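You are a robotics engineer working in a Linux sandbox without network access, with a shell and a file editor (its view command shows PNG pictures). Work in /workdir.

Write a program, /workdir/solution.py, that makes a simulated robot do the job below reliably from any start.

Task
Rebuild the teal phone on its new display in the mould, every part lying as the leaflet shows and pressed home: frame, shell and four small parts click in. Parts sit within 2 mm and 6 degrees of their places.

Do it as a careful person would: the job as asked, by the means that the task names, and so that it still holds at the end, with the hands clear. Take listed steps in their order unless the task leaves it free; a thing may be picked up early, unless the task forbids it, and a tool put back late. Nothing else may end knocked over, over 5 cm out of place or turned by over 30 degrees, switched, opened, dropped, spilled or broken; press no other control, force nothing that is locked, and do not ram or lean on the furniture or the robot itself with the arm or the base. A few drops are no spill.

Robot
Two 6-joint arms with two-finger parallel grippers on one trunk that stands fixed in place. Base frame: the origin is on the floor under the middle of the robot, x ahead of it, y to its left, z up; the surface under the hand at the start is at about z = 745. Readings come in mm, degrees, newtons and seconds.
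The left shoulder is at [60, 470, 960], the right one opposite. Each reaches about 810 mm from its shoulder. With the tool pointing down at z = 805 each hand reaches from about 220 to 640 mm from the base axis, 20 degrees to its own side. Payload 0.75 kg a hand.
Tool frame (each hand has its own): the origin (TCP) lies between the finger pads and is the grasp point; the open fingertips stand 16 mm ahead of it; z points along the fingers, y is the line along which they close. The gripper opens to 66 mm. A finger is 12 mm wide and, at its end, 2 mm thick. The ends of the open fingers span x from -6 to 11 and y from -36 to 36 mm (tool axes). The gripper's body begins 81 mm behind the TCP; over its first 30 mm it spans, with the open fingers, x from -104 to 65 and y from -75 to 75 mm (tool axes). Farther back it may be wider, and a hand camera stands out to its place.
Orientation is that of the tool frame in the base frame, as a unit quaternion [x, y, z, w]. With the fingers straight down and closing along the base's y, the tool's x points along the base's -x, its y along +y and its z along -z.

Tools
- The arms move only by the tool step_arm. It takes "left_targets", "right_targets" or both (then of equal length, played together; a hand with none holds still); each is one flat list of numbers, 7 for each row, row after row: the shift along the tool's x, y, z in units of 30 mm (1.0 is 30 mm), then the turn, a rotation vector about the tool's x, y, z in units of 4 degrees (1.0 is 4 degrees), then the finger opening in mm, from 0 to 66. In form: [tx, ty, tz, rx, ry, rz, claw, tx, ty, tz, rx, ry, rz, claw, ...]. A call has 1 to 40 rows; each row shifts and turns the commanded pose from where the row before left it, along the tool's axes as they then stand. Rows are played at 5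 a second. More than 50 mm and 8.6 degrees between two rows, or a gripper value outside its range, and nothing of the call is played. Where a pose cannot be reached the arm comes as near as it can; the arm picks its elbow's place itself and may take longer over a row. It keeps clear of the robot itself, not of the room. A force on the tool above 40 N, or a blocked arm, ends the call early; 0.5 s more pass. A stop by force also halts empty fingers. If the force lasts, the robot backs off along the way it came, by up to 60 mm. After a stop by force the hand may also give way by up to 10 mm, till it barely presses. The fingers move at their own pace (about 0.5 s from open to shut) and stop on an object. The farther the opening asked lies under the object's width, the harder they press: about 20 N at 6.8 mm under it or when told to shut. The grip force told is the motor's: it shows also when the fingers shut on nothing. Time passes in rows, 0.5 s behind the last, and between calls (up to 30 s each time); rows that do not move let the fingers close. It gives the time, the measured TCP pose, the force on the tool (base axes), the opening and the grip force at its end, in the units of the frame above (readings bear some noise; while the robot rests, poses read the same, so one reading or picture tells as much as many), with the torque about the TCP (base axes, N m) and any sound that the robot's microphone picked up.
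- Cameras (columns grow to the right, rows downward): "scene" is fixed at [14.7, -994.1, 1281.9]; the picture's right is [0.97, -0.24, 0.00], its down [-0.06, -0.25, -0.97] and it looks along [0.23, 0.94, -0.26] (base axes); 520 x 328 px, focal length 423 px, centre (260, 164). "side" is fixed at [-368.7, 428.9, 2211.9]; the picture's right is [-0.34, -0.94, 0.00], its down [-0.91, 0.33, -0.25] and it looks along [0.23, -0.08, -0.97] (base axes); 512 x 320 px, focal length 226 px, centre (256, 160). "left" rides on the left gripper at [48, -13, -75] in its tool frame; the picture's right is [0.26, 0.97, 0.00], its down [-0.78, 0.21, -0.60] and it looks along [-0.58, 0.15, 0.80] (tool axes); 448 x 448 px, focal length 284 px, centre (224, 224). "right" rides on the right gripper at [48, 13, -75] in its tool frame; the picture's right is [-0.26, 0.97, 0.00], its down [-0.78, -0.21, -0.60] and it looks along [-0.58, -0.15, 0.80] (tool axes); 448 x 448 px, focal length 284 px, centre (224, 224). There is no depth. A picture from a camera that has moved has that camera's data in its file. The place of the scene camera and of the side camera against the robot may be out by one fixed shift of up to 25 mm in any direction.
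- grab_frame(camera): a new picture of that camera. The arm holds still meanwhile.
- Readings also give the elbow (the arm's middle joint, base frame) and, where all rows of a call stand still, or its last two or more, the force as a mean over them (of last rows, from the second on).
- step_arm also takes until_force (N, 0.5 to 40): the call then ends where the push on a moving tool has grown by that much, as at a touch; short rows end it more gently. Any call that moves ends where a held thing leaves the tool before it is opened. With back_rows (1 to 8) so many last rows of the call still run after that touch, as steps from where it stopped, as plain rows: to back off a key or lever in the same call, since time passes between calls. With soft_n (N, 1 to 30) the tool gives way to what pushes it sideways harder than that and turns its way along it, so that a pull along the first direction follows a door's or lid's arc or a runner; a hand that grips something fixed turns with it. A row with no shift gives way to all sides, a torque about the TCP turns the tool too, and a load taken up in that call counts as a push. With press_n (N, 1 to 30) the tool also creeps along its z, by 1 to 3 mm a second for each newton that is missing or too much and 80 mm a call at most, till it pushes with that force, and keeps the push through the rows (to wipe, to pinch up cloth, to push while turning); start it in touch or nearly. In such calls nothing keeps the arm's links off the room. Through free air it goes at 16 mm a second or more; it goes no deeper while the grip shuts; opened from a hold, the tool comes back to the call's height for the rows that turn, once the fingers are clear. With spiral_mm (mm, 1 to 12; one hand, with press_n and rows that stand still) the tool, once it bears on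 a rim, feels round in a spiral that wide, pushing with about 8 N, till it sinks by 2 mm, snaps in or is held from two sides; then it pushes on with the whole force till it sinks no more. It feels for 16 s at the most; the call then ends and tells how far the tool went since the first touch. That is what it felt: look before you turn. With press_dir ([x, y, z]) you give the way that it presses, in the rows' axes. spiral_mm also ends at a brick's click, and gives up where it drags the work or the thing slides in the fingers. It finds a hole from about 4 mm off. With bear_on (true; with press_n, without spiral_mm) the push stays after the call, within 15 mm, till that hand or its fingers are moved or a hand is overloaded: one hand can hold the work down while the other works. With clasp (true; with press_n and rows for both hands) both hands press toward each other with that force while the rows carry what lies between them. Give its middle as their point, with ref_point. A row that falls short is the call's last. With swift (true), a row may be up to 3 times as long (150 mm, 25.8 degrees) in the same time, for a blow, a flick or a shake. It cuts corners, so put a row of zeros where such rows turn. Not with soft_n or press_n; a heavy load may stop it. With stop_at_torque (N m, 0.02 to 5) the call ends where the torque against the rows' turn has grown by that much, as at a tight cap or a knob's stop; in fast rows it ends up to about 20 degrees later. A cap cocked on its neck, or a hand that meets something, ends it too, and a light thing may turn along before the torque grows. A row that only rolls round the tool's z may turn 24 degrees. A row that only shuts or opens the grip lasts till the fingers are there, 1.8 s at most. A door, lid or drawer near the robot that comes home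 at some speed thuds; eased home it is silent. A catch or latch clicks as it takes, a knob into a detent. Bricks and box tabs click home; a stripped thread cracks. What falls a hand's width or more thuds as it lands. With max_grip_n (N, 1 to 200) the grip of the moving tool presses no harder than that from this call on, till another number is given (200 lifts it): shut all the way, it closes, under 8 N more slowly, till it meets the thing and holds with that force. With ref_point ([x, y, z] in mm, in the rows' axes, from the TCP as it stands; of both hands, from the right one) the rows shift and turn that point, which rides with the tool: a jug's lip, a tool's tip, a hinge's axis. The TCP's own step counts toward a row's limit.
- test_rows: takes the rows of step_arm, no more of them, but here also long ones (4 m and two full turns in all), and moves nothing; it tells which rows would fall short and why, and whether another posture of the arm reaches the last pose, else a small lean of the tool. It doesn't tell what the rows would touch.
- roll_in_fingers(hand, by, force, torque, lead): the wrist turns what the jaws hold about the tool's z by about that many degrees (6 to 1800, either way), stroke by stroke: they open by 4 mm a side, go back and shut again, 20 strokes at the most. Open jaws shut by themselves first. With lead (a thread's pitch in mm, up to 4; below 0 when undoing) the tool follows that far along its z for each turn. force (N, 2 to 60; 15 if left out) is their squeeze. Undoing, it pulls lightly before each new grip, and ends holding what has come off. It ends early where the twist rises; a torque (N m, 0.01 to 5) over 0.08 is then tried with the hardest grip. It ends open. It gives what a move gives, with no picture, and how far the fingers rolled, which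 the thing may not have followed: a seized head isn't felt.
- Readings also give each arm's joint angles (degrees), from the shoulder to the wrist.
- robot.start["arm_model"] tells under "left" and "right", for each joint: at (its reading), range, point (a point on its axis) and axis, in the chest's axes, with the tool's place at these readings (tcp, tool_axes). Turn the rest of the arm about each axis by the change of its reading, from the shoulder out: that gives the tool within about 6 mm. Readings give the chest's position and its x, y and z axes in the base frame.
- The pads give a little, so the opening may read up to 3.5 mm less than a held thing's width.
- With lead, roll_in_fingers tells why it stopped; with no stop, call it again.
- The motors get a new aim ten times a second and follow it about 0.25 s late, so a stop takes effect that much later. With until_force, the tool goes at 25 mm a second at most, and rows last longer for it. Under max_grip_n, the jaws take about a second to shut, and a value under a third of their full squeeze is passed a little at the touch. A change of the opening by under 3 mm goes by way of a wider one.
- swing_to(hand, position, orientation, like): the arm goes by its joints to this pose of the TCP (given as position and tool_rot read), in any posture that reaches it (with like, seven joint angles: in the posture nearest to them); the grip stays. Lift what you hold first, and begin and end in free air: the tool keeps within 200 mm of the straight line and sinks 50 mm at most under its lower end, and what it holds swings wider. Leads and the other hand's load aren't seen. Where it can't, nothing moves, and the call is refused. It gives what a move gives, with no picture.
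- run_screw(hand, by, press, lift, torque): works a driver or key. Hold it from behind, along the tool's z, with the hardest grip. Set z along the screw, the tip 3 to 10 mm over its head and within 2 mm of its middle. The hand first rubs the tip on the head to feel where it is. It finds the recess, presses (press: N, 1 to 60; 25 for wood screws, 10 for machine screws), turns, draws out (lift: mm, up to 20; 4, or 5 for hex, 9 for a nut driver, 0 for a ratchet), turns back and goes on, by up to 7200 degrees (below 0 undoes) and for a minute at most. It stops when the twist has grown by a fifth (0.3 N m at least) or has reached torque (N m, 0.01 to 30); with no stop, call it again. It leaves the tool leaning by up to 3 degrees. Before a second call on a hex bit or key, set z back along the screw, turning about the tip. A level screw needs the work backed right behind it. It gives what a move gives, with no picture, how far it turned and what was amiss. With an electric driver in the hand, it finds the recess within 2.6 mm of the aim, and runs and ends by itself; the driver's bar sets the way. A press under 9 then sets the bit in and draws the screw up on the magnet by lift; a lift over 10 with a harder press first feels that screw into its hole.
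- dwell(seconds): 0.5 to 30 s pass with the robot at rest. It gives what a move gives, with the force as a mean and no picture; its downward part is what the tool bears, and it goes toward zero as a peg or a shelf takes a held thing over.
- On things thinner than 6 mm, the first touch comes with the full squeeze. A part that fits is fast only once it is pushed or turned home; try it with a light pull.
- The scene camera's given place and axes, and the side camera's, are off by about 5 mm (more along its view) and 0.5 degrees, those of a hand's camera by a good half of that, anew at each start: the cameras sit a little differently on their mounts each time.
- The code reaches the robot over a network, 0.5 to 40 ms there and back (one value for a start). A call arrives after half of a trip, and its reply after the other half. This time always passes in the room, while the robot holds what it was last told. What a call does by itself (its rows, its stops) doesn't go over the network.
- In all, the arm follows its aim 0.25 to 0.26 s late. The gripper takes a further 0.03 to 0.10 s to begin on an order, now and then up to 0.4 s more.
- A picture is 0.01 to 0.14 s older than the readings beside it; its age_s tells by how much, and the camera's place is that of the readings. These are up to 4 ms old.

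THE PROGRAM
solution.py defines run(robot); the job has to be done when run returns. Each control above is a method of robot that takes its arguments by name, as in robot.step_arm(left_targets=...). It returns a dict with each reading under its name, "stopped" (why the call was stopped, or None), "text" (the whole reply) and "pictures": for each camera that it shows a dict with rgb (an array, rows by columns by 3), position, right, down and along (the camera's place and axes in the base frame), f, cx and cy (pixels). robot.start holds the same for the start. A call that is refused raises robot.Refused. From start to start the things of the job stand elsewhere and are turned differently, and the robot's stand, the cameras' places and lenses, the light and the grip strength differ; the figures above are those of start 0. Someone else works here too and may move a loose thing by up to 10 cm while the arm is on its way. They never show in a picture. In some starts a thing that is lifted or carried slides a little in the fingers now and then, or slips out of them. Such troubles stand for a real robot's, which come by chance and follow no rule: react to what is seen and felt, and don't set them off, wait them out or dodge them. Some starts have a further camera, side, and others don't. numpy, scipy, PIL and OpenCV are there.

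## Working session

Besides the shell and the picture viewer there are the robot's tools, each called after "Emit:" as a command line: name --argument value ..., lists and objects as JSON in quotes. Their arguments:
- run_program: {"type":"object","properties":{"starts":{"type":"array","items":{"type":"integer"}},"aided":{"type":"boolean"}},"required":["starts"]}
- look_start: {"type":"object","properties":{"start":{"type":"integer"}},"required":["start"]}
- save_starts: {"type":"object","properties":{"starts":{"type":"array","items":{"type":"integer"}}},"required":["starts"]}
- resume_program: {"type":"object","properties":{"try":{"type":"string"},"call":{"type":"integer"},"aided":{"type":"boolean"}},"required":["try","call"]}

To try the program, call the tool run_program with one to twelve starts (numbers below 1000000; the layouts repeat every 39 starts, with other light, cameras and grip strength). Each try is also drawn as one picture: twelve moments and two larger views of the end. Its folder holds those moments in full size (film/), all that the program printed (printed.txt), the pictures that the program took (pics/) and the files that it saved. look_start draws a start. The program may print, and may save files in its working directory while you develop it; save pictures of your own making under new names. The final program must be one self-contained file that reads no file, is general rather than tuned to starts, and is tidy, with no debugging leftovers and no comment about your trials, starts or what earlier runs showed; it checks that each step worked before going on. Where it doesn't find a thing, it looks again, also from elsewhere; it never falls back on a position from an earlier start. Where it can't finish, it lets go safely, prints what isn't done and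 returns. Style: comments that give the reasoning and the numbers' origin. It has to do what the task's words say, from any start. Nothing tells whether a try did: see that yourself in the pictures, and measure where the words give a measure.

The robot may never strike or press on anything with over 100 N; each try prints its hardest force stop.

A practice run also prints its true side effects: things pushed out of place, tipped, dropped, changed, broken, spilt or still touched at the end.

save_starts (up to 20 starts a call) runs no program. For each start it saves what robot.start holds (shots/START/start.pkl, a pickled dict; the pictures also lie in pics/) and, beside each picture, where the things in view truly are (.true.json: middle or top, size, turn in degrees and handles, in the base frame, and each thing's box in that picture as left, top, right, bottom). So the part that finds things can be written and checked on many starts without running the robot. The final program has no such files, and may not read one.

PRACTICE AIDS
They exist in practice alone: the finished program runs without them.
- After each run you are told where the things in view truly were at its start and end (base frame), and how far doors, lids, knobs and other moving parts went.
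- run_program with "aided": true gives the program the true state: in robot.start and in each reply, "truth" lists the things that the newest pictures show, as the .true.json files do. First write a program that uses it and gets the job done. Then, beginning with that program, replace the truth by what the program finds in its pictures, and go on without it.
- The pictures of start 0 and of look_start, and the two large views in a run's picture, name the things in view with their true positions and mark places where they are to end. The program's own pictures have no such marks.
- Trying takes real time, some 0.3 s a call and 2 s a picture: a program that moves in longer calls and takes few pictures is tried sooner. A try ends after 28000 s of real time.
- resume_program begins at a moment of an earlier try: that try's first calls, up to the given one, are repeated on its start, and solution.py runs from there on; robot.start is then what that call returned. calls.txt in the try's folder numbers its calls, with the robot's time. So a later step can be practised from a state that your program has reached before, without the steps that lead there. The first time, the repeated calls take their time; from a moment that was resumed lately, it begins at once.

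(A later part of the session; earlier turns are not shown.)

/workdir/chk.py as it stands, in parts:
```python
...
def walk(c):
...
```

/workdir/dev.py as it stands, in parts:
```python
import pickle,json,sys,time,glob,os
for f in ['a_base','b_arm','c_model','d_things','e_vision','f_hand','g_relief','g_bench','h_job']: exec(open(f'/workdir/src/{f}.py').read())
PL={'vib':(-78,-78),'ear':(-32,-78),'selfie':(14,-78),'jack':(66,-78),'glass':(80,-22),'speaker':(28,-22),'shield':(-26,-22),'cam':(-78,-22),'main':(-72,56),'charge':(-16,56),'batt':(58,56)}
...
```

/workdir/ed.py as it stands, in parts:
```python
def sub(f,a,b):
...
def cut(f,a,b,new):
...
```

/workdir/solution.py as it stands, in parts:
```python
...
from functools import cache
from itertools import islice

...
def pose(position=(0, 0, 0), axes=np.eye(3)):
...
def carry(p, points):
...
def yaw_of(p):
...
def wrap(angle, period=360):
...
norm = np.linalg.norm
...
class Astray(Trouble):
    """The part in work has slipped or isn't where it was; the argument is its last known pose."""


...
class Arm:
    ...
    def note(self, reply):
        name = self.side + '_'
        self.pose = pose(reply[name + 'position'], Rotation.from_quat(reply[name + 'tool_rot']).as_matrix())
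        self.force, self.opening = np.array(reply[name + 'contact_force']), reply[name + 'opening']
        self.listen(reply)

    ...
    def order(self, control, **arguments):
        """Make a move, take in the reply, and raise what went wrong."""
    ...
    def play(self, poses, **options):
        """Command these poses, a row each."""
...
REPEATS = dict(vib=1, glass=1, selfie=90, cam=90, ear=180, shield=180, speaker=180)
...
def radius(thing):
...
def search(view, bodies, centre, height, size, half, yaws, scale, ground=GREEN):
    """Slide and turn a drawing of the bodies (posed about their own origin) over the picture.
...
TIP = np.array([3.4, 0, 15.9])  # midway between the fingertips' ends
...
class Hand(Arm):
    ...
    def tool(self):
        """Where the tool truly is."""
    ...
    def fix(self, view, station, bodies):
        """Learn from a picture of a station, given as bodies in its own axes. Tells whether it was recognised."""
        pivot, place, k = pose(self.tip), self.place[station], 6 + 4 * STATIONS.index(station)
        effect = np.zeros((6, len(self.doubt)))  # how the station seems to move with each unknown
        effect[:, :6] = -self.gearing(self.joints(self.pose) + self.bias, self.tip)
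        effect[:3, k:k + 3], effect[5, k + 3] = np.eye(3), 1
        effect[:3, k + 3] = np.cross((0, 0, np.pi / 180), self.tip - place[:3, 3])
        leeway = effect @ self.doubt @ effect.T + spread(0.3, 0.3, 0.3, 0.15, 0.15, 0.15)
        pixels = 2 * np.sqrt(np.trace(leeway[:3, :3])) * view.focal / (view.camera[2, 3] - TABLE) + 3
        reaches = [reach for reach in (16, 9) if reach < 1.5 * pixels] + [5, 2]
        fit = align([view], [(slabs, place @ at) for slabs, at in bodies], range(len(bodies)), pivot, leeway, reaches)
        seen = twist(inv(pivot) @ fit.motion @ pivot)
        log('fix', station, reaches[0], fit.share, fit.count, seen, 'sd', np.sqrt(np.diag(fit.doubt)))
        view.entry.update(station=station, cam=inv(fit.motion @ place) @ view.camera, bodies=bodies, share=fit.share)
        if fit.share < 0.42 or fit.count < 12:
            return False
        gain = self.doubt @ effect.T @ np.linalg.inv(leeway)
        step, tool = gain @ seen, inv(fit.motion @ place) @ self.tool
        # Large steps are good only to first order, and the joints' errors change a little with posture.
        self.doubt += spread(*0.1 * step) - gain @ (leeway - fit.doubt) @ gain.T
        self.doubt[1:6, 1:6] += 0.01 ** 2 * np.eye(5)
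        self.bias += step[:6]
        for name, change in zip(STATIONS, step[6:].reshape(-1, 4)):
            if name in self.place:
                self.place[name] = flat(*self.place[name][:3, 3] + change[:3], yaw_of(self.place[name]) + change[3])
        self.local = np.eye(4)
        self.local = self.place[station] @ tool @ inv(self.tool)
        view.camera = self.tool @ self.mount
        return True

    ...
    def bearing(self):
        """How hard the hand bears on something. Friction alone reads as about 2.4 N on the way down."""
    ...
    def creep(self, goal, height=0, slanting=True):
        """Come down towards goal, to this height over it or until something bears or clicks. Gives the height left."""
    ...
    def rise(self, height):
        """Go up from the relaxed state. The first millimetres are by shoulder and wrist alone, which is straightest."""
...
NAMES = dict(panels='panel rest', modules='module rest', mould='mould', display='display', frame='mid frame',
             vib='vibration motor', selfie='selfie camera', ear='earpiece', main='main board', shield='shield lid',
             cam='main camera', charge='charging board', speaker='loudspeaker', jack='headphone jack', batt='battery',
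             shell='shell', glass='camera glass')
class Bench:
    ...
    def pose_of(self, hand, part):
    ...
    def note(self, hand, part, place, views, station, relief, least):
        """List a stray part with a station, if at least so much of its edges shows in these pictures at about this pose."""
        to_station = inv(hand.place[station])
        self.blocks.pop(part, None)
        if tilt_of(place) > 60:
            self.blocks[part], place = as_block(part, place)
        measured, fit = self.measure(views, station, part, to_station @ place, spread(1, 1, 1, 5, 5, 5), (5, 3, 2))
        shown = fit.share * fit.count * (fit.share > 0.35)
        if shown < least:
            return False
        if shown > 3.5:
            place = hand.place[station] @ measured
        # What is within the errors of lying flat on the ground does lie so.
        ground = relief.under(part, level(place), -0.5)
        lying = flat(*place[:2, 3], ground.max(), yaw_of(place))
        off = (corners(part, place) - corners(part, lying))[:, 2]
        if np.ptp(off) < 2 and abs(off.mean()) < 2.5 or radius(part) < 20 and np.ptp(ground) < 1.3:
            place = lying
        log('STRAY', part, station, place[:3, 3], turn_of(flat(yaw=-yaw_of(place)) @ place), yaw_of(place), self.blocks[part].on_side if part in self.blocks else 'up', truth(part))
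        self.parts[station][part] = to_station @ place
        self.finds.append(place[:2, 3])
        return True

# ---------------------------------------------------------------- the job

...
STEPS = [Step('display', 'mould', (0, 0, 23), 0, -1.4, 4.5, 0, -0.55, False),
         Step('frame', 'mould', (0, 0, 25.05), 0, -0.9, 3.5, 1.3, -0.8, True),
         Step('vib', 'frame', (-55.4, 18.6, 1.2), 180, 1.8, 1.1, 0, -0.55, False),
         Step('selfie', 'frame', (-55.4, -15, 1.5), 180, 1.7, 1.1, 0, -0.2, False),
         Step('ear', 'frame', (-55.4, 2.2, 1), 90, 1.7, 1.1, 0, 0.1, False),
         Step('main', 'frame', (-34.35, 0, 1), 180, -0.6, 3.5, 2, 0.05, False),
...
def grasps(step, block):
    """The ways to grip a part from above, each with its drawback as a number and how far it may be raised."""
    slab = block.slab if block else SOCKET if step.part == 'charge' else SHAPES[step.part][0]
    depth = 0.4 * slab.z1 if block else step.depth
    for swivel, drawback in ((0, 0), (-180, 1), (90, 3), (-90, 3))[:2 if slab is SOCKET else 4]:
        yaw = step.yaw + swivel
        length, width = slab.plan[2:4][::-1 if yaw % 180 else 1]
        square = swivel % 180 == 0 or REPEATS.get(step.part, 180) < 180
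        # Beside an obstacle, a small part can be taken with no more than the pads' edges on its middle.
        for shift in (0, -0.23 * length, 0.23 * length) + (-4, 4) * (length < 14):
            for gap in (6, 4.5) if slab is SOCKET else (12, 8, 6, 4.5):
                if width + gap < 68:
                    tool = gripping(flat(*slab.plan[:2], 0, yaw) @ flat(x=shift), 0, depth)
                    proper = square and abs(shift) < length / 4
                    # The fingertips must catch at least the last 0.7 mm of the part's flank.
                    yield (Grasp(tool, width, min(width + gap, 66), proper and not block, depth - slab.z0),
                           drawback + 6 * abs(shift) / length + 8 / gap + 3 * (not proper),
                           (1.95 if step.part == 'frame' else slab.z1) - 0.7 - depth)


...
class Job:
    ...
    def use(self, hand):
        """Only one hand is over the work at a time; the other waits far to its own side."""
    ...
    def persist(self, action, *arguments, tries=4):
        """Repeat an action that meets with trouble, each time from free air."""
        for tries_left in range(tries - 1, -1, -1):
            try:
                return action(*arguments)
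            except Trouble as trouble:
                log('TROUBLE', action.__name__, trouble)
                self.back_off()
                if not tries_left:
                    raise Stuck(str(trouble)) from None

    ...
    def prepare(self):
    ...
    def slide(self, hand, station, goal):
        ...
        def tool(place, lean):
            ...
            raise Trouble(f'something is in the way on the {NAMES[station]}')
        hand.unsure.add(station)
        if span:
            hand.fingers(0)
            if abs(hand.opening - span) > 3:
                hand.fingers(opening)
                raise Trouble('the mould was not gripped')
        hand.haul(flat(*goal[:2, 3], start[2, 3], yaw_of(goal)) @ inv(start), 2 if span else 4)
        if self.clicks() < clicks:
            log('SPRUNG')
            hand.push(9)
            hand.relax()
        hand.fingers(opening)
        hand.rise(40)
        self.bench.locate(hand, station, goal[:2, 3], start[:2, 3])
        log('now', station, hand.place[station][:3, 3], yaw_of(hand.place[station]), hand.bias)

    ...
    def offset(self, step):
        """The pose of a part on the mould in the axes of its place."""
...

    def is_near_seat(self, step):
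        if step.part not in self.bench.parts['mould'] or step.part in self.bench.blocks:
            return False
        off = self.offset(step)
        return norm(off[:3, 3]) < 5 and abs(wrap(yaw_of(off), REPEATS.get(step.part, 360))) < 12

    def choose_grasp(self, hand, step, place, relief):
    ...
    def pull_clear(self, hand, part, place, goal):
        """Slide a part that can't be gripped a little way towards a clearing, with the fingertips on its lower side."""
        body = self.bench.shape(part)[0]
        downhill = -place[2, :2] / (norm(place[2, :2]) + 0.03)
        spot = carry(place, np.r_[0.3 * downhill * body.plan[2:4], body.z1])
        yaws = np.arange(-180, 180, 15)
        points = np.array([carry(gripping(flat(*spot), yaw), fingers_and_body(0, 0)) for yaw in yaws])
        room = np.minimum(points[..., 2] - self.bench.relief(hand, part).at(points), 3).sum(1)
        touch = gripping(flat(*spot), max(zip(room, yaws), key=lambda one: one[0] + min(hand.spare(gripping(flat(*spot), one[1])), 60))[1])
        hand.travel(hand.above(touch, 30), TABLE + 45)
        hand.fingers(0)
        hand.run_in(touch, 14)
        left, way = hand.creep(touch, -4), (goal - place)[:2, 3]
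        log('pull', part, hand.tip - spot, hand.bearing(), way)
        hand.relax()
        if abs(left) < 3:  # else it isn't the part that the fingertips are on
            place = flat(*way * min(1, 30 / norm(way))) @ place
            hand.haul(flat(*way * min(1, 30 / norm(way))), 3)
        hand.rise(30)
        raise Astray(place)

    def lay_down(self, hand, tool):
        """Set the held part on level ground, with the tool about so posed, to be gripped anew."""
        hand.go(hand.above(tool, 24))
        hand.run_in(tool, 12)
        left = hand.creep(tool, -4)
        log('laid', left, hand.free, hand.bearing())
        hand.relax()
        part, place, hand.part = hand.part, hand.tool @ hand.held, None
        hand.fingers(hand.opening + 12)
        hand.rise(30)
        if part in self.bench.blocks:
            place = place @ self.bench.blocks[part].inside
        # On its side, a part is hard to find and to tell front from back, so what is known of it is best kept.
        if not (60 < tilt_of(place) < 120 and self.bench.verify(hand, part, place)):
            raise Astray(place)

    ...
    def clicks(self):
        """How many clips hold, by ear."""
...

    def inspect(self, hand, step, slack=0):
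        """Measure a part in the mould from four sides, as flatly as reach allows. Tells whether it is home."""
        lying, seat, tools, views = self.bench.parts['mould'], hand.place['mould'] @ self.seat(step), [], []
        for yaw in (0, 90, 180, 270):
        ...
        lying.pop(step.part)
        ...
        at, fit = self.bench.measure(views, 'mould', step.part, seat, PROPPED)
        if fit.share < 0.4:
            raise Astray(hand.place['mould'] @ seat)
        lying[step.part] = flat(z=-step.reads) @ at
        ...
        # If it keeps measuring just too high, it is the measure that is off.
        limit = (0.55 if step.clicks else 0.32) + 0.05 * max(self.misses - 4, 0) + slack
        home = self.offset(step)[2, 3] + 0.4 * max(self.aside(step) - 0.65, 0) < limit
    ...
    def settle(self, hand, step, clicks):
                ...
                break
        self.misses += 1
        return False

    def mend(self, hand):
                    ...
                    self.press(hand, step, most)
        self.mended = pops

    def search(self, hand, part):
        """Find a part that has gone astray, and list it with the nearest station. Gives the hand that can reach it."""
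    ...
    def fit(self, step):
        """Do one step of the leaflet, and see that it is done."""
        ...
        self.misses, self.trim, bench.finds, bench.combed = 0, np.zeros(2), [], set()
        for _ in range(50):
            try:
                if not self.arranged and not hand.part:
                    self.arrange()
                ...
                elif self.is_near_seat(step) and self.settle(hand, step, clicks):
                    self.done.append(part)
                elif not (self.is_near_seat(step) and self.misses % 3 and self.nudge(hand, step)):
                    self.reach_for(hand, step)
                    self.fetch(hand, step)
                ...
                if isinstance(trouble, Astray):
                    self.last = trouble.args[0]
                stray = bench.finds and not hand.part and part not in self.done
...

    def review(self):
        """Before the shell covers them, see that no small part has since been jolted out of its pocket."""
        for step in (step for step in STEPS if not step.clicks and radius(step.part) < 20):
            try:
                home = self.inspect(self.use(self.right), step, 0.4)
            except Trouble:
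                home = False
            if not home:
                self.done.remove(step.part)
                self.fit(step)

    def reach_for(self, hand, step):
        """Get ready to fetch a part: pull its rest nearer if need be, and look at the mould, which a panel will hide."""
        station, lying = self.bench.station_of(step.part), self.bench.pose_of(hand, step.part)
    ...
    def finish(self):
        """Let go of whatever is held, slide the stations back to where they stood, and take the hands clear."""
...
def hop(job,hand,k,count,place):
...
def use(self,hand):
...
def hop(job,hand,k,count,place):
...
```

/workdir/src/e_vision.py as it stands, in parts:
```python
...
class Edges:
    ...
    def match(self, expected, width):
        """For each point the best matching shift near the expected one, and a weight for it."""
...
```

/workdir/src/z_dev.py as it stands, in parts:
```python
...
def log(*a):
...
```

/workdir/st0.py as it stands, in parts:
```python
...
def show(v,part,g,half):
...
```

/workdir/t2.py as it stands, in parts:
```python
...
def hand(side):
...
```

```bash
cd /workdir && cat src/e_vision.py src/g_relief.py; cat chk.py; cat ed.py
```

```text
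# ---------------------------------------------------------------- seeing

FINE = 4  # shapes are drawn this many times finer than the picture


def in_front(polygon, near=20):
    """A polygon in a camera's frame, cut off where it reaches behind the camera."""
    kept = []
    for a, b in zip(polygon, np.roll(polygon, -1, 0)):
        if a[2] >= near:
            kept.append(a)
        if (a[2] >= near) != (b[2] >= near):
            kept.append(a + (b - a) * (near - a[2]) / (b[2] - a[2]))
    return np.array(kept) if kept else polygon


class View:
    """One picture with its camera's pose, and what the shapes would look like in it."""

    def __init__(self, picture, camera=None):
        self.image = np.sqrt(picture['rgb'].astype(np.float32) + 12)  # evens out shadow and glare
        self.focal, self.centre = picture['f'], np.array([picture['cx'], picture['cy']]) - 0.5
        axes = np.array([picture['right'], picture['down'], picture['along']]).T
        self.told = pose(picture['position'], Rotation.from_matrix(axes).as_matrix())
        self.camera = self.told if camera is None else camera
        self.size = np.array(self.image.shape[1::-1])
        self.hidden = np.zeros(self.image.shape[:2], np.uint8)

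    def pixels(self, points):
        """Pixel positions of points given in the camera's frame."""
        return points[..., :2] / np.maximum(points[..., 2:], 1) * self.focal + self.centre

    def project(self, points):
        return self.pixels(carry(inv(self.camera), points))

    def is_clear(self, pixels, margin=0):
        """Whether these pixels lie in the picture and not behind the fingers."""
        inside = np.all((pixels >= margin) & (pixels <= self.size - 1 - margin), -1)
        u, v = np.moveaxis(np.clip(np.rint(pixels), 0, self.size - 1).astype(int), -1, 0)
        return inside & (self.hidden[v, u] == 0)

    def hide(self, points):
        """Leave out of account what lies behind the body with these corners."""
        hull = cv2.convexHull(np.rint(self.project(points)).astype(np.int32))
        cv2.polylines(cv2.fillConvexPoly(self.hidden, hull, 1), [hull], True, 1, 2)

    def draw(self, bodies, ground=GREEN, window=None):
        """Paint (shape, pose) pairs in order. Gives the colours, and which slab shows at each fine pixel."""
        low, high = window if window is not None else (np.zeros(2, int), self.size)
        shape = tuple((high - low)[::-1] * FINE)
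        colours, owner = np.empty(shape + (3,), np.uint8), np.zeros(shape, np.int16)
        colours[:] = ground
        number = 0
        for slabs, place in bodies:
            to_camera = inv(self.camera) @ place
            for slab in slabs:
                number += 1
                for faces, colour in ((slab.flanks, slab.side), (slab.lids, slab.top)):
                    if not len(faces):
                        continue
                    faces = carry(to_camera, faces)
                    if len(faces) == 1:
                        faces = in_front(faces[0])[None]
                    fine = (self.pixels(faces) - low + 0.5) * FINE - 0.5
                    after = np.roll(fine, -1, 1)
                    facing = (fine[..., 0] * after[..., 1] - fine[..., 1] * after[..., 0]).sum(1) < 0
                    shown = (fine.max(1) > 0).all(1) & (fine.min(1) < shape[::-1]).all(1)
                    for polygon in np.rint(fine[facing & shown & (faces[..., 2].min(1) > 15)] * 16).astype(np.int32):
                        cv2.fillConvexPoly(colours, polygon, colour, shift=4)
                        cv2.fillConvexPoly(owner, polygon, number, shift=4)
        small = cv2.resize(colours, tuple(high - low), interpolation=cv2.INTER_AREA).astype(np.float32)
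        return np.sqrt(cv2.GaussianBlur(small, (0, 0), 0.7) + 12), owner


def cross_sections(image, pixels, normals, offsets):
    """The image's colours along each normal, averaged over three lines side by side."""
    along = normals[:, ::-1] * (1, -1)
    lines = pixels[:, None] + normals[:, None] * offsets[:, None]
    return sum(cv2.remap(image, (lines + k * along[:, None]).astype(np.float32), None, cv2.INTER_LINEAR,
                         borderMode=cv2.BORDER_REPLICATE) for k in (-1, 0, 1)) / 3


class Edges:
    """Points on the shapes' visible edges, each with how well the picture matches at shifts across it."""

    def __init__(self, view, bodies, wanted, reach):
        rows, number = [np.zeros((0, 9))], 0
        for index, (slabs, place) in enumerate(bodies):
            for slab in slabs:
                number += 1
                if index in wanted:
                    s = slab.samples
                    rows.append(np.c_[carry(place, s[:, :3]), s[:, 3:6] @ place[:3, :3].T, s[:, 6],
                                      np.tile((number, index), (len(s), 1))])
        rows = np.concatenate(rows)
        points = carry(inv(view.camera), rows[:, :3])
        outward = rows[:, 3:6] @ view.camera[:3, :3]
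        up = np.array([place[:3, 2] for _, place in bodies])[rows[:, 8].astype(int)] @ view.camera[:3, :3]
        pixels = view.pixels(points)
        normals = (view.pixels(points + np.cross(up, outward) * 0.1) - pixels)[:, ::-1] * (-1, 1)
        normals /= norm(normals, axis=1, keepdims=True) + 1e-9
        keep = (points[:, 2] > 20) & ((rows[:, 6] == 0) | ((outward * points).sum(1) < 0))
        for offset in (-2.5, 0, 2.5):
            keep &= view.is_clear(pixels + offset * normals, 1)
        self.shifts = np.arange(-reach, reach + 0.25, 0.5)
        self.scores = np.zeros((0, len(self.shifts)))
        if keep.any():
            low = np.maximum(pixels[keep].min(0).astype(int) - 8, 0)
            drawn, owner = view.draw(bodies, GREEN, (low, np.minimum(pixels[keep].max(0).astype(int) + 9, view.size)))
            u, v = np.rint((pixels[keep] - low + 0.5) * FINE - 0.5).astype(int).T
            model = cross_sections(drawn, pixels[keep] - low, normals[keep], np.arange(-6, 7) / 2)
            model -= model.mean(1, keepdims=True)
            contrast = norm(model, axis=(1, 2))
            # An edge counts if nothing drawn later covers it and it stands out from what lies behind.
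            shows = (cv2.dilate(owner, np.ones((5, 5)))[v, u] == rows[keep, 7]) & (contrast > 2)
            keep[keep] = shows
        self.points, self.pixels, self.normals = rows[keep, :3], pixels[keep], normals[keep]
        self.slab, self.body, self.rows = rows[keep, 7].astype(int), rows[keep, 8].astype(int), rows[keep]
        if keep.any():
            model, contrast = model[shows], contrast[shows, None]
            seen = cross_sections(view.image, self.pixels, self.normals, np.arange(-reach - 3, reach + 3.25, 0.5))
            seen = np.lib.stride_tricks.sliding_window_view(seen, 13, axis=1)
            seen = seen - seen.mean(3, keepdims=True)
            # Normalised correlation, damped where the picture is much fainter than the model.
            spread = np.sqrt((seen ** 2).sum((2, 3)) + 0.5 + (0.2 * contrast) ** 2)
            self.scores = np.einsum('nsck,nkc->ns', seen, model) / contrast / spread

    def match(self, expected, width):
        """For each point the best matching shift near the expected one, and a weight for it."""
        s = self.scores
        peaks = (s[:, 1:-1] >= s[:, :-2]) & (s[:, 1:-1] >= s[:, 2:])
        merit = np.clip(s[:, 1:-1] - 0.4, 0, 1) ** 2 * peaks
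        best = np.argmax(merit / (1 + ((self.shifts[1:-1] - expected[:, None]) / width) ** 2), 1)
        left, top, right = (s[np.arange(len(s)), best + k] for k in range(3))
        found = self.shifts[best + 1] + 0.25 * (right - left) / np.maximum(2 * top - left - right, 1e-6)
        found += 0.5 / FINE  # filled polygons come out half a fine pixel too large
        weight = merit[np.arange(len(s)), best] / 0.25 / (1 + ((found - expected) / width) ** 2) ** 2
        return np.where(weight > 0, found, expected), np.minimum(weight, 1)

    def slopes(self, view, pivot):
        """How far each point moves across its edge as its body shifts and turns in the pivot's frame."""
        to_camera = inv(view.camera) @ pivot
        local = carry(inv(pivot), self.points)
        points = carry(to_camera, local)
        pull = np.c_[self.normals, -(self.normals * points[:, :2]).sum(1) / points[:, 2]] * view.focal / points[:, 2:]
        pull = pull @ to_camera[:3, :3]
        return np.c_[pull, np.cross(local, pull) * np.pi / 180]


Fit = namedtuple('Fit', 'motion share count doubt')


def spread(*deviations):
    return np.diag(np.square(deviations))


def align(views, bodies, wanted, pivot, leeway, reaches):
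    """Find the motion of the wanted bodies, as one, that brings their edges onto those in the pictures.

    leeway: the covariance of their shift along and turn about the pivot's axes. reaches: pixels
    searched in each pass. Gives the motion, the share of the edge points that agree with it, their
    number, and the covariance that is left."""
    prior, motion = np.linalg.inv(leeway), np.eye(4)
    for reach in reaches:
        moved = [(slabs, motion @ place if k in wanted else place) for k, (slabs, place) in enumerate(bodies)]
        edges = [Edges(view, moved, wanted, reach) for view in views]
        if min(len(edge.points) for edge in edges) < 4:
            return Fit(motion, 0.0, 0, leeway)
        parts = [edge.slopes(view, motion @ pivot) for edge, view in zip(edges, views)]
        slopes, so_far, step = np.concatenate(parts), twist(inv(pivot) @ motion @ pivot), np.zeros(6)
        for width in np.geomspace(reach, 0.7, 8):
            found, weight = np.hstack([edge.match(part @ step, width) for edge, part in zip(edges, parts)])
            weighted = slopes.T * weight / max(0.6, width / 2) ** 2  # edges are good to about 0.6 px
            information = weighted @ slopes + prior
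            step = np.linalg.solve(information, weighted @ found - prior @ so_far)
        motion = motion @ pivot @ untwist(step) @ inv(pivot)
    return Fit(motion, np.mean(weight > 0.15), np.sum(weight > 0.15), np.linalg.inv(information))


def from_above(view, plane, half, scale):
    """The picture laid onto a plane: a square map of this half width (mm) at scale mm a pixel."""
    ticks = np.arange(-round(half / scale), round(half / scale) + 1) * scale
    grid = np.stack(np.meshgrid(ticks, -ticks) + (np.zeros((len(ticks),) * 2),), -1)
    points = carry(inv(view.camera) @ plane, grid)
    pixels = view.pixels(points)
    coarser = scale * view.focal / norm(plane[:3, 3] - view.camera[:3, 3])
    image = cv2.GaussianBlur(view.image, (0, 0), coarser / 2) if coarser > 1.2 else view.image
    return cv2.remap(image, pixels.astype(np.float32), None, cv2.INTER_LINEAR), \
        view.is_clear(pixels) & (points[..., 2] > 20)


def search(view, bodies, centre, height, size, half, yaws, scale, ground=GREEN):
    """Slide and turn a drawing of the bodies (posed about their own origin) over the picture.

    They are sought within half of centre, their main face lying height above it; size is the radius
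    that the drawing covers. Gives the best pose and its correlation."""
    plane = flat(*centre[:2], centre[2] + height)
    seen, clear = from_above(view, plane, half + size, scale)
    backdrop = np.sqrt(np.array(ground, np.float32) + 12)
    seen = (seen - backdrop) * clear[..., None]
    n = 2 * round(size / scale) + 1
    above = View(dict(rgb=np.zeros((n, n, 3)), f=1e5 / scale, cx=n / 2, cy=n / 2, position=(0, 0, 1e5),
                      right=(1, 0, 0), down=(0, -1, 0), along=(0, 0, -1)))
    drawing = above.draw(bodies, ground)[0] - backdrop
    best = (-1, None)
    for yaw in yaws:
        turned = cv2.warpAffine(drawing, cv2.getRotationMatrix2D(((n - 1) / 2,) * 2, float(yaw), 1), (n, n))
        turned -= turned.mean((0, 1))
        region = cv2.dilate((np.abs(turned - turned[0, 0]).sum(2) > 0.3).astype(np.float32), np.ones((9, 9)))
        score = masked_correlation(seen, clear.astype(np.float32), turned, region)
        row, column = np.unravel_index(np.argmax(score), score.shape)
        if score[row, column] > best[0]:
            middle = (len(score) - 1) / 2
            best = score[row, column], flat(centre[0] + (column - middle) * scale,
                                            centre[1] - (row - middle) * scale, centre[2], yaw)
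    return best[1], best[0]


def masked_correlation(seen, clear, drawing, region):
    """Normalised correlation over the pixels that are both in the drawing's region and in clear view."""
    def slide(a, b):
        return cv2.matchTemplate(np.ascontiguousarray(a, np.float32), np.ascontiguousarray(b, np.float32), cv2.TM_CCORR)

    drawing = drawing * region[..., None]
    count = slide(clear, region) + 1
    product, seen_power = slide(seen, drawing), slide((seen ** 2).sum(2), region)
    drawn_power = slide(clear, (drawing ** 2).sum(2))
    for k in range(3):
        seen_sum, drawn_sum = slide(seen[..., k], region), slide(clear, drawing[..., k])
        product -= seen_sum * drawn_sum / count
        seen_power -= seen_sum ** 2 / count
        drawn_power -= drawn_sum ** 2 / count
    drawn_power = np.maximum(drawn_power, 0) + 1
    score = product / np.sqrt((np.maximum(seen_power, 0) + 0.1 * drawn_power) * drawn_power)
    return score * np.minimum(count / region.sum() / 0.7, 1)  # mostly hidden matches count less


def dark_edge(image, pixels, normals, reach):
    """How far along each normal the picture steps from finger black to something lighter, and by how much."""
    offsets = np.arange(-reach, reach + 0.1, 0.25)
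    grey = cross_sections(image, pixels, normals, offsets).mean(2)
    rise = (grey[:, 8:] - grey[:, :-8]) * (grey[:, :-8] < np.median(grey.min(1)) + 3.5)
    around = np.clip(rise.argmax(1), 5, rise.shape[1] - 6)[:, None] + np.arange(-5, 6)
    peak = np.take_along_axis(rise, around, 1)
    peak = np.maximum(peak - peak.max(1, keepdims=True) / 2, 0) + 1e-9
    return (peak * offsets[around + 4]).sum(1) / peak.sum(1), rise.max(1)


# ---------------------------------------------------------------- the lie of the land


class Relief:
    """How high things stand on the table, on a grid of millimetres."""

    CORNER, SIZE = np.array([100, -640]), np.array([700, 1280])

    def __init__(self, bodies, table):
        self.heights, self.table = np.full(self.SIZE, table, np.float32), table
        lids = [carry(place, lid) for slabs, place in bodies for slab in slabs for lid in slab.lids]
        for lid in sorted(lids, key=lambda lid: lid[:, 2].mean()):
            corners_ = np.rint((lid[:, :2] - self.CORNER)[:, ::-1] * 16).astype(np.int32)
            cv2.fillConvexPoly(self.heights, corners_, float(lid[:, 2].mean()), shift=4)
        self.sure = cv2.erode(self.heights, np.ones((3, 3)))  # without the doubtful millimetre along each edge
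        self.widened = cache(lambda margin: cv2.dilate(self.heights, np.ones((2 * margin + 1,) * 2)))

    def cell(self, points):
        return tuple(np.moveaxis(np.clip(np.rint(points[..., :2] - self.CORNER), 0, self.SIZE - 1).astype(int), -1, 0))

    def at(self, points):
        return self.heights[self.cell(points)]

    def under(self, part, place, margin):
        """The heights under a part and so far round it."""
        return self.at(carry(place, lifted(lattice(*np.add(SHAPES[part][0].plan[2:4], 2 * margin), 1.5), 0)))

    def is_on_table(self, place):
        return place[2, 3] < self.table + 2 and tilt_of(place) < 1

    def room(self, tool, opening, shut):
        """How far a hand, closing from one opening to another, stays over everything."""
        points = carry(tool, fingers_and_body(opening, shut))
        return (points[:, 2] - self.sure[self.cell(points)]).min()

    def is_free(self, tool, opening, margin):
        """Whether a hand stays so far beside everything that stands higher than it."""
        points = carry(tool, fingers_and_body(opening, 0))
        return np.all(on_mat(points, margin - OVERHANG) & (points[:, 2] + 1 > self.widened(margin)[self.cell(points)]))

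    def clearings(self, part, place, margin):
        """Places where the ground is level so far round a part, the nearest first."""
        for point in mat_points(8, place, radius(part) + 20):
            heights = self.under(part, flat(*point, 0, yaw_of(place)), margin)
            if np.ptp(heights) < 1:
                yield flat(*point, heights.max(), yaw_of(place))

    def route(self, part, start, goal, shoulder):
        """Points about 4 mm apart from start to goal, keeping off edges where the part would tip over if it slipped."""
        coarse = cv2.dilate(self.heights, np.ones((5, 5)))[::4, ::4]
        size, n = np.add(SHAPES[part][0].plan[2:4], 12 if radius(part) < 50 else 0), 2 * int(radius(part) / 4) + 7
        yaw = yaw_of(start) + wrap(yaw_of(goal) - yaw_of(start), 180) / 2
        local = carry(flat(yaw=-yaw), lifted(lattice(4 * n, 4 * n, 4), 0))[:, :2].reshape(n, n, 2)
        inside = np.all(np.abs(local) < size / 2, -1)
        cost = 5 + cv2.morphologyEx(self.heights, cv2.MORPH_GRADIENT, np.ones((15, 15)))[::4, ::4] * min(1, 10 / radius(part))
        for k in range(2):
            one, other = (cv2.dilate(coarse, np.uint8(inside & (side * local[..., k] > size[k] / 5)), borderType=cv2.BORDER_REPLICATE)
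                          for side in (-1, 1))
            cost += np.abs(one - other) * (size.min() / size[k]) ** 3  # a long part tipped endwise is still easy to grip
        points = np.indices(cost.shape).reshape(2, -1).T * 4 + self.CORNER
        stretch = max(norm(end[:2, 3] - shoulder[:2]) for end in (start, goal))
        cost = cost.ravel() + np.maximum(norm(points - shoulder[:2], axis=1) - stretch - 5, 0)
        cost += np.maximum(MAT[0, 0] + 55 - points[:, 0], 0)
        cells = np.arange(cost.size).reshape(coarse.shape)[2:-2, 2:-2].ravel()
        hops = np.array([(0, 1), (1, 0), (1, 1), (1, -1), (1, 2), (2, 1), (1, -2), (2, -1)])
        here, there = np.tile(cells, len(hops)), (cells + (hops @ (coarse.shape[1], 1))[:, None]).ravel()
        graph = coo_matrix(((cost[here] + cost[there]) * norm(points[here] - points[there], axis=1), (here, there)), (cost.size,) * 2)
        first, last = (norm(points - end[:2, 3], axis=1).argmin() for end in (start, goal))
        onward, way = csgraph.dijkstra(graph, False, last, True)[1], [first]
        while way[-1] != last:
            way.append(onward[way[-1]])
        return np.r_[[start[:2, 3]], points[way[1:-1]], [goal[:2, 3]]]


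def along(route, count):
    """So many points evenly along a route, from its first to its last."""
    gone = np.r_[0, np.cumsum(norm(np.diff(route, axis=0), axis=1))]
    return np.array([np.interp(np.linspace(0, gone[-1], count), gone, line) for line in route.T]).T


def length_of(route):
    return norm(np.diff(route, axis=0), axis=1).sum()


# ---------------------------------------------------------------- finding a part that may lie any way up


def tones(image):
    """Colours as two hues and a brightness, on log scales, so that light and shade change only the last."""
    logs = 2 * np.log(image)
    return np.stack([logs[..., 0] - logs[..., 1], logs[..., 2] - logs[..., 1], logs.mean(-1)], -1)


def likelihood(seen, expected, deviations):
    return np.exp(-0.5 * (((seen - expected) / deviations) ** 2).sum(-1)) / np.prod(deviations, -1)


def resemblance(seen, expected):
    """The likelihood of tones where a colour is expected. Cameras differ more on strong hues than on greys."""
    return likelihood(seen, expected, (0.08, 0.08, 0.5) + np.abs(expected) * (0.2, 0.2, 0))


def contours(image):
    """How steeply the tones change at each pixel."""
    return norm([cv2.Sobel(image, -1, k, 1 - k, scale=1 / 8) for k in (0, 1)], axis=(0, 3))


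class Stray:
    """Weighs poses of a part by how much better it explains the pictures than what was there without it."""

    def __init__(self, part, relief):
        self.part, self.relief, self.views, body = part, relief, (), SHAPES[part][0]
        spacing = np.sqrt(np.prod(body.plan[2:4]) / np.clip(20 * body.radius, 100, 300))
        plan = lattice(*body.plan[2:4], spacing)
        plan = plan[body.covers(plan)]
        top = np.array([(slab.z1, *slab.top) for slab in SHAPES[part]])
        top = top[np.max([k * slab.covers(plan) for k, slab in enumerate(SHAPES[part])], 0)]
        # Each row of faces: points, their outward normals times the share of the part that they stand for, colours.
        faces = [(np.c_[plan, top[:, 0]], (0, 0, 1 / len(plan)), top[:, 1:]), (lifted(plan, 0), (0, 0, -1 / len(plan)), body.top)]
        rim, normals = outline(*body.plan, spacing)
        layers = int(np.ceil(body.z1 / spacing / 1.5))
        faces += [(lifted(rim, (k + 0.5) / layers * body.z1), lifted(normals, 0) * body.z1 / layers / spacing / len(plan), body.side)
                  for k in range(layers)]
        # Two numbers below any colour stand for "has an edge", on the outlines, and "has none", amid the back.
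        faces += [(lifted(rim, z), (0, 0, way / len(rim)), -2) for z, way in ((0, -1), (body.z1, 1))]
        faces += [(lifted(0.4 * plan[::5], 0), (0, 0, -5 / len(plan)), -1)]
        self.points, self.areas, colours = (np.concatenate([np.broadcast_to(face[k], face[0].shape) for face in faces]) for k in range(3))
        colours, self.kinds = np.unique(colours, axis=0, return_inverse=True)
        self.colours = colours = colours[2:]
        # Only the marks tell a part's face from its plain back, so they count for a third of it however small they are.
        self.plain = np.all(colours == body.top, 1).argmax()
        marked = np.any(colours != body.top, 1) & np.any(colours != body.side, 1)
        self.stress = marked * max(0.33 / np.any(top[:, 1:] != body.top, 1).mean() - 1, 0)
        self.half, self.random = half_size(part), np.random.default_rng(0)
        self.middle = self.half * (0, 0, 1)

    def add(self, view, bodies, before=None):
        """Take in a picture, with the known things in it and perhaps an earlier picture from the same place."""
        seen, drawn = tones(view.image), tones(view.draw(bodies)[0])
        seen -= np.median((seen - drawn)[view.hidden == 0], 0)  # the light's colour and strength
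        anything = likelihood(seen, (0, 0, 4.3), (0.5, 0.5, 1))
        other, new_edges = resemblance(seen, drawn) + 0.5 * anything, np.zeros(view.hidden.shape)
        now = tones(cv2.GaussianBlur(view.image, (0, 0), 0.8))
        if before is not None:
            grid = np.moveaxis(np.indices(view.hidden.shape)[::-1], 0, -1)
            rays = np.dstack([(grid - view.centre) / view.focal, np.ones(view.hidden.shape)]) @ view.camera[:3, :3].T
            ground = view.camera[:3, 3] + rays * (view.camera[2, 3] - self.relief.table - 15) / np.maximum(-rays[..., 2:], 0.05)
            pixels = before.project(ground).astype(np.float32)
            then = tones(cv2.remap(cv2.GaussianBlur(before.image, (0, 0), 0.8), pixels, None, cv2.INTER_LINEAR,
                                   borderMode=cv2.BORDER_REPLICATE))
            same = likelihood(now, then, 0.04 + 0.25 * cv2.morphologyEx(then, cv2.MORPH_GRADIENT, np.ones((3, 3))))
            shadow = likelihood(now, then - (0, 0, 0.3), (0.08, 0.08, 0.35))
            known = before.is_clear(pixels, 2)
            other = np.where(known, 0.9 * same + 0.07 * shadow + 0.03 * anything, other)
            new_edges = known * np.log((contours(now) + 0.01) / (cv2.dilate(contours(then), np.ones((3, 3))) + 0.01))
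        colours = tones(np.sqrt(self.colours + 12.0))
        fitting = np.array([0.85 * resemblance(seen, colour) + 0.15 * anything for colour in colours])
        # Where the ground has the part's own colour, an unchanged pixel speaks neither for nor against it.
        other = np.minimum(other, np.maximum(fitting, resemblance(colours, colours)[:, None, None] / 8))
        odds = np.log(fitting / other).clip(-3, 4)
        promise = odds.max(0) + 2 * np.maximum(new_edges, 0)
        odds += self.stress[:, None, None] * np.log(fitting / fitting[self.plain]).clip(-3, 3)
        odds = np.r_[[2 * np.maximum(new_edges, -0.3), -2 * np.log(np.maximum(contours(now) / 0.04, 1))], odds, [promise]]
        self.views += ((view, np.pad(odds * (view.hidden == 0), ((0, 0), (1, 1), (1, 1))).astype(np.float16)),)

    def weigh(self, places, axes):
        """Let parts with their middles over these places down till they touch. Gives the middles and the scores."""
        offsets, areas = (rows @ axes.transpose(0, 2, 1) for rows in (self.points - self.middle, self.areas))
        level = offsets + lifted(places[:, :2], 0)[:, None]
        ground = self.relief.sure[self.relief.cell(level)]
        middles = np.c_[places[:, :2], (ground - offsets[..., 2]).max(1)]
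        # Things come to rest low, and never higher than if they lay flat on the highest ground beneath them.
        tiptoe = middles[:, 2] - ground.max(1) - self.half[np.abs(axes[:, 2]).argmax(1)]
        scores = -(0.5 * (middles[:, 2] - self.relief.at(middles)) + 10 * np.maximum(tiptoe, 0)) / np.sqrt(radius(self.part))
        scores -= 12 * (1 - np.abs(axes[:, 2]).max(1)) * (np.ptp(ground, axis=1) < 1)  # on level ground they lie on a face
        for view, odds in self.views:
            rays = offsets + (middles - view.camera[:3, 3])[:, None]
            u, v = np.moveaxis(np.clip(view.pixels(rays @ view.camera[:3, :3]) + 1.5, 0, view.size + 1).astype(int), -1, 0)
            shown = np.maximum(-(areas * rays).sum(2), 0) / norm(rays[:, :1], axis=2)
            scores += (shown * odds[self.kinds.ravel(), v, u]).sum(1)
        return middles, scores

    def guesses(self, centres, reach):
        """The best poses within reach of any of these points, each with its score; no two at one spot, the best first."""
        size, random, body = radius(self.part), self.random, SHAPES[self.part][0]
        places = np.concatenate([lattice(2 * reach, 2 * reach, min(size / 3, reach / 8)) + centre[:2] for centre in centres])
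        places, promise = np.c_[places, self.relief.at(places) + body.z1], 0
        for view, odds in self.views:
            across = int(min(body.plan[2:4]) * view.focal / (view.camera[2, 3] - self.relief.table)) | 1
            u, v = np.clip(view.project(places) + 1.5, 0, view.size + 1).astype(int).T
            promise += cv2.blur(np.float32(odds[-1]), (across, across))[v, u]
        places = random.choice(places[np.argsort(-promise + 100 * ~on_mat(places))[:150]], 1500)
        # A small part may turn over as it falls, and a stout one may stay on its side.
        rolls = random.choice([0, 0, 180 * (size < 20), 90 * (size < 20)], len(places))
        axes = Rotation.from_euler('ZXZ', np.c_[random.uniform(0, 360, len(places)), rolls, 90 * random.integers(0, 4, len(places))], degrees=True).as_matrix()
        places, scores = self.weigh(places, axes)
        for stride, count in zip(np.geomspace(1, 0.04, 22), np.geomspace(300, 24, 22).astype(int)):
            best = np.argsort(-scores)[:count]
            tries = np.repeat(best, 8)
            steps = stride * random.normal(size=(len(tries), 6)) * (random.random((len(tries), 6)) < 0.5)
            tried = turn(steps[:, 3:] * (12, 12, 25)) @ axes[tries]
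            moved, gained = self.weigh(places[tries] + steps[:, :3] * (1 + size / 4), tried)
            pick = gained.reshape(-1, 8).argmax(1) + 8 * np.arange(count)
            better = gained[pick] > scores[best]
            for old, new in ((places, moved), (axes, tried), (scores, gained)):
                old[best[better]] = new[pick[better]]
        found = []
        for k in np.argsort(-scores):
            guess = pose(places[k], axes[k]) @ pose(-self.middle)
            if len(found) < 3 and all(norm((guess - other)[:2, 3]) > 1.5 * size for _, other in found):
                found.append((scores[k], guess))
        return found
import ast,builtins,dis,sys,types,re
src=open('solution.py').read();code=compile(src,'s','exec');ns={};exec(code,ns)
def walk(c):
    for i in dis.get_instructions(c):
        if i.opname=='LOAD_GLOBAL' and i.argval not in ns and not hasattr(builtins,i.argval):print('undefined',i.argval,c.co_name)
    for k in c.co_consts:
        if isinstance(k,types.CodeType):walk(k)
walk(code)
tree=ast.parse(src);stored={n.attr for n in ast.walk(tree) if isinstance(n,ast.Attribute) and isinstance(n.ctx,ast.Store)}|{n.name for n in ast.walk(tree) if isinstance(n,ast.FunctionDef)}
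for v in ns.values():stored|=set(getattr(v,'_fields',()))if isinstance(v,type) else set()
own=('self','hand','bench','view','relief','grasp','step','stray','block','job','fit','body','slab')
print('attrs',{n.attr for n in ast.walk(tree) if isinstance(n,ast.Attribute) and n.attr not in stored and ((isinstance(n.value,ast.Name) and n.value.id in own) or (isinstance(n.value,ast.Attribute) and n.value.attr in own+('left','right','busy')))})
defs=[n.name for n in ast.walk(tree) if isinstance(n,(ast.FunctionDef,ast.ClassDef))]+[k for k in ns if k.isupper()]
print('unused',[d for d in defs if len(re.findall(r'\b'+d+r'\b',src))<2])
def sub(f,a,b):
    f='src/'+f+'.py';s=open(f).read();assert s.count(a)==1,(f,s.count(a),a);open(f,'w').write(s.replace(a,b))
def cut(f,a,b,new):
    f='src/'+f+'.py';s=open(f).read();assert s.count(a)==1,(f,s.count(a),a);i=s.index(a);j=s.index(b,i) if b else len(s);open(f,'w').write(s[:i]+new+s[j:])
```

```bash
cd /workdir && python3 - <<'E'
import glob,re
R=[]
for f in sorted(glob.glob('runs/0[23]*/log.txt')):
    t0=0
    for l in open(f):
        m=re.match(r'(\d+) (\d+)s DONE (\w+)',l)
        if m:
            t=int(m[2]);R.append((t-t0,m[3],f[5:16]));t0=t
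R.sort(reverse=True);print(len(R),R[:14])
E
python3 -c "import pyflakes" ; python3 -c "import pycodestyle"; grep -n "Astray" src/*.py | cut -c1-170
```

```text
480 [(1091, 'main', '035_start23'), (1026, 'jack', '032_start5/'), (562, 'speaker', '035_start20'), (539, 'selfie', '033_start13'), (519, 'batt', '033_start15'), (515, 'selfie', '032_start6/'), (480, 'speaker', '035_start27'), (460, 'ear', '031_start42'), (456, 'display', '036_start30'), (432, 'vib', '031_start1/'), (399, 'ear', '033_start19'), (383, 'ear', '033_start14'), (378, 'display', '031_start4/'), (373, 'batt', '033_start14')]
src/b_arm.py:15:class Astray(Trouble):
src/b_arm.py:62:            raise Astray(self.pose @ self.held)
src/h_job.py:306:        raise Astray(place)
src/h_job.py:322:            raise Astray(place)
src/h_job.py:353:                raise Astray(bench.pose_of(hand, part))
src/h_job.py:381:            raise Astray(bench.pose_of(hand, part))
src/h_job.py:475:            raise Astray(hand.place['mould'] @ seat)
src/h_job.py:608:                log('TROUBLE', part, type(trouble).__name__, trouble.args[0][:3, 3] if isinstance(trouble, Astray) else trouble)
src/h_job.py:610:                if isinstance(trouble, Astray):
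src/h_job.py:613:                if isinstance(trouble, Astray) or troubles > 2 and stray:  # it may be a false find
src/z_dev.py:63:        log('DROPTEST',hand.part,k//4,count//4);hand.part=None;hand.fingers(min(66,hand.span+20));raise Astray(hand.tool@hand.held)Traceback (most recent call last):
  File "<string>", line 1, in <module>
    import pyflakes
ModuleNotFoundError: No module named 'pyflakes'
Traceback (most recent call last):
  File "<string>", line 1, in <module>
    import pycodestyle
ModuleNotFoundError: No module named 'pycodestyle'
```

```bash
cd /workdir && cp -r src src_v9 && cat > e8.py <<'E'
from ed import *
sub('h_job',"(-4, 4) * (length < 14)","(-4, 4) * int(length < 14)")
sub('b_arm','''    """The part in work has slipped or isn't where it was; the argument is its last known pose."""
''','''    """The part in work has slipped or isn't where it was; place is its last known pose."""

    def __init__(self, why, place):
        super().__init__(why)
        self.place = place
''')
sub('b_arm',"raise Astray(self.pose @ self.held)","raise Astray('it has slipped out of the fingers', self.pose @ self.held)")
sub('b_arm',"        self.force, self.opening = np.array(reply[name + 'contact_force']), reply[name + 'opening']\n",
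 "        self.force, self.opening, self.time = np.array(reply[name + 'contact_force']), reply[name + 'opening'], reply['t']\n")
sub('h_job',"        hand.rise(30)\n        raise Astray(place)","        hand.rise(30)\n        raise Astray('it had to be pulled clear', place)")
sub('h_job',"            raise Astray(place)","            raise Astray('it has been laid down, to be gripped anew', place)")
sub('h_job',"                raise Astray(bench.pose_of(hand, part))","                raise Astray('it is not where it was', bench.pose_of(hand, part))")
sub('h_job',"            raise Astray(bench.pose_of(hand, part))","            raise Astray('the fingers have missed it', bench.pose_of(hand, part))")
sub('h_job',"raise Astray(hand.place['mould'] @ seat)","raise Astray('it is not to be seen at its place', hand.place['mould'] @ seat)")
sub('z_dev',"raise Astray(hand.tool@hand.held)","raise Astray('test drop',hand.tool@hand.held)")
sub('h_job',"trouble.args[0][:3, 3] if isinstance(trouble, Astray) else trouble)\n","trouble.place[:3, 3] if isinstance(trouble, Astray) else trouble)\n                print(f'Trouble with the {NAMES[part]}: {trouble}.')\n")
sub('h_job',"self.last = trouble.args[0]","self.last = trouble.place")
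sub('h_job',"                log('TROUBLE', action.__name__, trouble)\n","                log('TROUBLE', action.__name__, trouble)\n                print(f'Trouble: {trouble}.')\n")
sub('h_job',"""        left = hand.creep(tool, -4)
        log('laid', left, hand.free, hand.bearing())""","""        hand.creep(tool, -4)
        log('laid', hand.tip - carry(tool, TIP), hand.free, hand.bearing())""")
# review
sub('h_job','''    def inspect(self, hand, step, slack=0):
        """Measure a part in the mould from four sides, as flatly as reach allows. Tells whether it is home."""''',
'''    def inspect(self, hand, step, least=0.4):
        """Measure a part in the mould from four sides; at least this share of its edges must show. Tells whether it is home."""''')
sub('h_job',"        if fit.share < 0.4:\n","        if fit.share < least:\n")
sub('h_job'," + 0.05 * max(self.misses - 4, 0) + slack"," + 0.05 * max(self.misses - 4, 0)")
cut('h_job','    def review(self):','    def reach_for','''    def review(self):
        """Before the shell covers them, see that no small part has since been jolted out of its place."""
        for step in (step for step in STEPS if not step.clicks and radius(step.part) < 20):
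            with suppress(Trouble):
                self.inspect(self.use(self.right), step, 0.25)  # its neighbours now hide some of its edges
                beside, turned = self.error(step)
                if beside < 1.8 and turned < 5.5 and self.offset(step)[2, 3] < 0.8:  # the task's bounds, less the measure's error
                    continue
            print(f'The {NAMES[step.part]} may have left its place.')
            self.done.remove(step.part)
            self.fit(step)

''')
sub('h_job','''        off = self.offset(step)
        return norm(off[:3, 3]) < 5 and abs(wrap(yaw_of(off), REPEATS.get(step.part, 360))) < 12
''','''        return norm(self.offset(step)[:3, 3]) < 5 and self.error(step)[1] < 12
''')
sub('h_job','''    def is_near_seat(self, step):''','''    def error(self, step):
        """How far a part's middle lies beside its place, and how far it is turned."""
        off = self.offset(step)
        return norm(off[:2, 3]), abs(wrap(yaw_of(off), REPEATS.get(step.part, 360)))

    def is_near_seat(self, step):''')
sub('h_job','''                    self.done.append(part)
''','''                    self.done.append(part)
                    print('The {} is home, {:.1f} mm and {:.1f} degrees off.'.format(NAMES[part], *self.error(step)))
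''')
sub('h_job','''        self.misses += 1
        return False''','''        self.misses += 1
        print(f'The {NAMES[step.part]} is not home yet.')
        return False''')
sub('h_job','''        self.mended = pops
''','''        self.mended = pops
        print(f'A clip sprang open; now {self.clicks()} of {len(clipped)} hold.')
''')
sub('h_job','''        for _ in range(50):
            try:
''','''        deadline = self.busy.time + 1800  # some twenty times what a step takes when all goes well
        for _ in takewhile(lambda _: self.busy.time < deadline, range(50)):
            try:
''')
sub('a_base','import islice','import islice, takewhile')
sub('h_job',"            log('SPRUNG')\n","            log('SPRUNG')\n")
sub('h_job',"        if self.clicks() < clicks:\n            log('SPRUNG')","        if self.clicks() < clicks:  # the pull has sprung the gripped panel's clip\n            log('SPRUNG')")
sub('g_bench','''        self.finds.append(place[:2, 3])
''','''        self.finds.append(place[:2, 3])
        way_up = 'face up' if part not in self.blocks else 'on its side' if self.blocks[part].on_side else 'face down'
        print('The {} lies {} at {:.0f}, {:.0f}, {:.0f}.'.format(NAMES[part], way_up, *place[:3, 3]))
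''')
E
python3 e8.py
cat > src/i_run.py <<'E'


def run(robot):
    job = Job(robot)
    try:
        job.prepare()
        for step in STEPS:
            if step.part == 'shell':
                job.review()
            job.fit(step)
    except Exception as reason:  # whatever has stopped the work, the hands must still let go and get clear
        missing = ', '.join(NAMES[step.part] for step in STEPS if step.part not in job.done)
        print(f'Stopped: {reason!r}. Not done: {missing}.')
    job.finish()
    if len(job.done) == len(STEPS):
        sprung = job.clicks() < sum(step.clicks for step in STEPS)
        print('Not done: a clip has sprung open again.' if sprung else 'The phone is rebuilt, and all its clips hold.')
E
cat > head.txt <<'E'
"""Rebuild the teal phone on its new display in the mould.

The arms' readings are off by millimetres and degrees, and the parts' pockets leave about half a millimetre of play.
So every approach is guided by the hand's own camera: drawings of the mould, the rests and the parts are fitted to the
edges in its pictures, which tells both where they are and how far off the readings are.

The mould and the module rest are slid to where the hands reach them well, and back at the end. The left hand fits the
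three panels and the right hand the rest, in the leaflet's order. Each part is measured in its place, and each clip is
listened for, before the next is fetched. A part that isn't home is pressed, nudged or set in anew; one that has slipped
is searched for, turned face up if need be, and picked up again.

Lengths are in mm, angles in degrees, forces in newtons and times in seconds.
"""
E
cat > final.py <<'E'
import re,ast
out=open('head.txt').read()
for f in 'a_base b_arm c_model d_things e_vision f_hand g_relief g_bench h_job i_run'.split():
    s=''.join(l for l in open(f'src/{f}.py') if not l.strip().startswith(('log(','hop(','view.entry')))
    out=out.rstrip('\n')+('\n' if f=='a_base' else '\n\n\n')+s.strip('\n')+'\n'
assert not re.search(r'\blog\(|truth|\.entry|\bhop\(',out.replace('np.log(',''))
open('solution.py','w').write(out)
tree=ast.parse(out)
for fn in ast.walk(tree):
    if isinstance(fn,ast.FunctionDef):
        st={n.id for n in ast.walk(fn) if isinstance(n,ast.Name) and isinstance(n.ctx,ast.Store)}|{a.arg for a in fn.args.args}
        ld={n.id for n in ast.walk(fn) if isinstance(n,ast.Name) and isinstance(n.ctx,ast.Load)}
        if st-ld-{'_','self'}:print('unused in',fn.name,st-ld-{'_','self'})
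A={n.attr for n in ast.walk(tree) if isinstance(n,ast.Attribute) and isinstance(n.ctx,ast.Store)}-{n.attr for n in ast.walk(tree) if isinstance(n,ast.Attribute) and isinstance(n.ctx,ast.Load)}
print('attrs never read',A,'lines',out.count('\n'),'long',sum(len(l)>130 for l in out.split('\n')),max(map(len,out.split('\n'))))
E
python3 final.py; python3 chk.py; awk 'length>130{print NR": "length": "$0}' solution.py; sed -n '/^class Slab/,/^GREEN/p' solution.py | tail -8
```

```text
attrs never read {'rows', 'body', 'edges'} lines 1981 long 9 159
attrs {'_replace', 'CORNER', 'SIZE'}
unused ['run']
957: 134:             one, other = (cv2.dilate(coarse, np.uint8(inside & (side * local[..., k] > size[k] / 5)), borderType=cv2.BORDER_REPLICATE)
967: 134:         graph = coo_matrix(((cost[here] + cost[there]) * norm(points[here] - points[there], axis=1), (here, there)), (cost.size,) * 2)
1022: 133:         faces += [(lifted(rim, (k + 0.5) / layers * body.z1), lifted(normals, 0) * body.z1 / layers / spacing / len(plan), body.side)
1027: 138:         self.points, self.areas, colours = (np.concatenate([np.broadcast_to(face[k], face[0].shape) for face in faces]) for k in range(3))
1095: 159:         axes = Rotation.from_euler('ZXZ', np.c_[random.uniform(0, 360, len(places)), rolls, 90 * random.integers(0, 4, len(places))], degrees=True).as_matrix()
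1171: 131:         for near in (np.r_[np.add(spot, aside), TABLE] for aside in ((0, 0), (-60, 100), (-60, -100), (100, 0)) for spot in spots):
1210: 134:         fit = align(views, self.bodies('mould'), range(1, len(lying) + 1), np.eye(4), spread(0.3, 0.3, 0.02, 0.02, 0.02, 0.2), (2, 2))
1260: 138:             if stray.views and any(self.examine(hand, stray, guess, last) for score, guess in stray.guesses([centre], 70) if score > 1.5):
1616: 139:         touch = gripping(flat(*spot), max(zip(room, yaws), key=lambda one: one[0] + min(hand.spare(gripping(flat(*spot), one[1])), 60))[1])
    def covers(self, points):
        x, y, length, width, radius = self.plan
        beyond = np.abs(points - (x, y)) - (length / 2 - radius, width / 2 - radius)
        distance = norm(np.maximum(beyond, 0), axis=-1) + np.minimum(beyond.max(-1), 0) - radius
        return (distance <= 0) & (distance > -(self.wall or np.inf))


GREEN, BLUE, BEIGE = (74, 115, 71), (90, 120, 145), (160, 154, 138)
```

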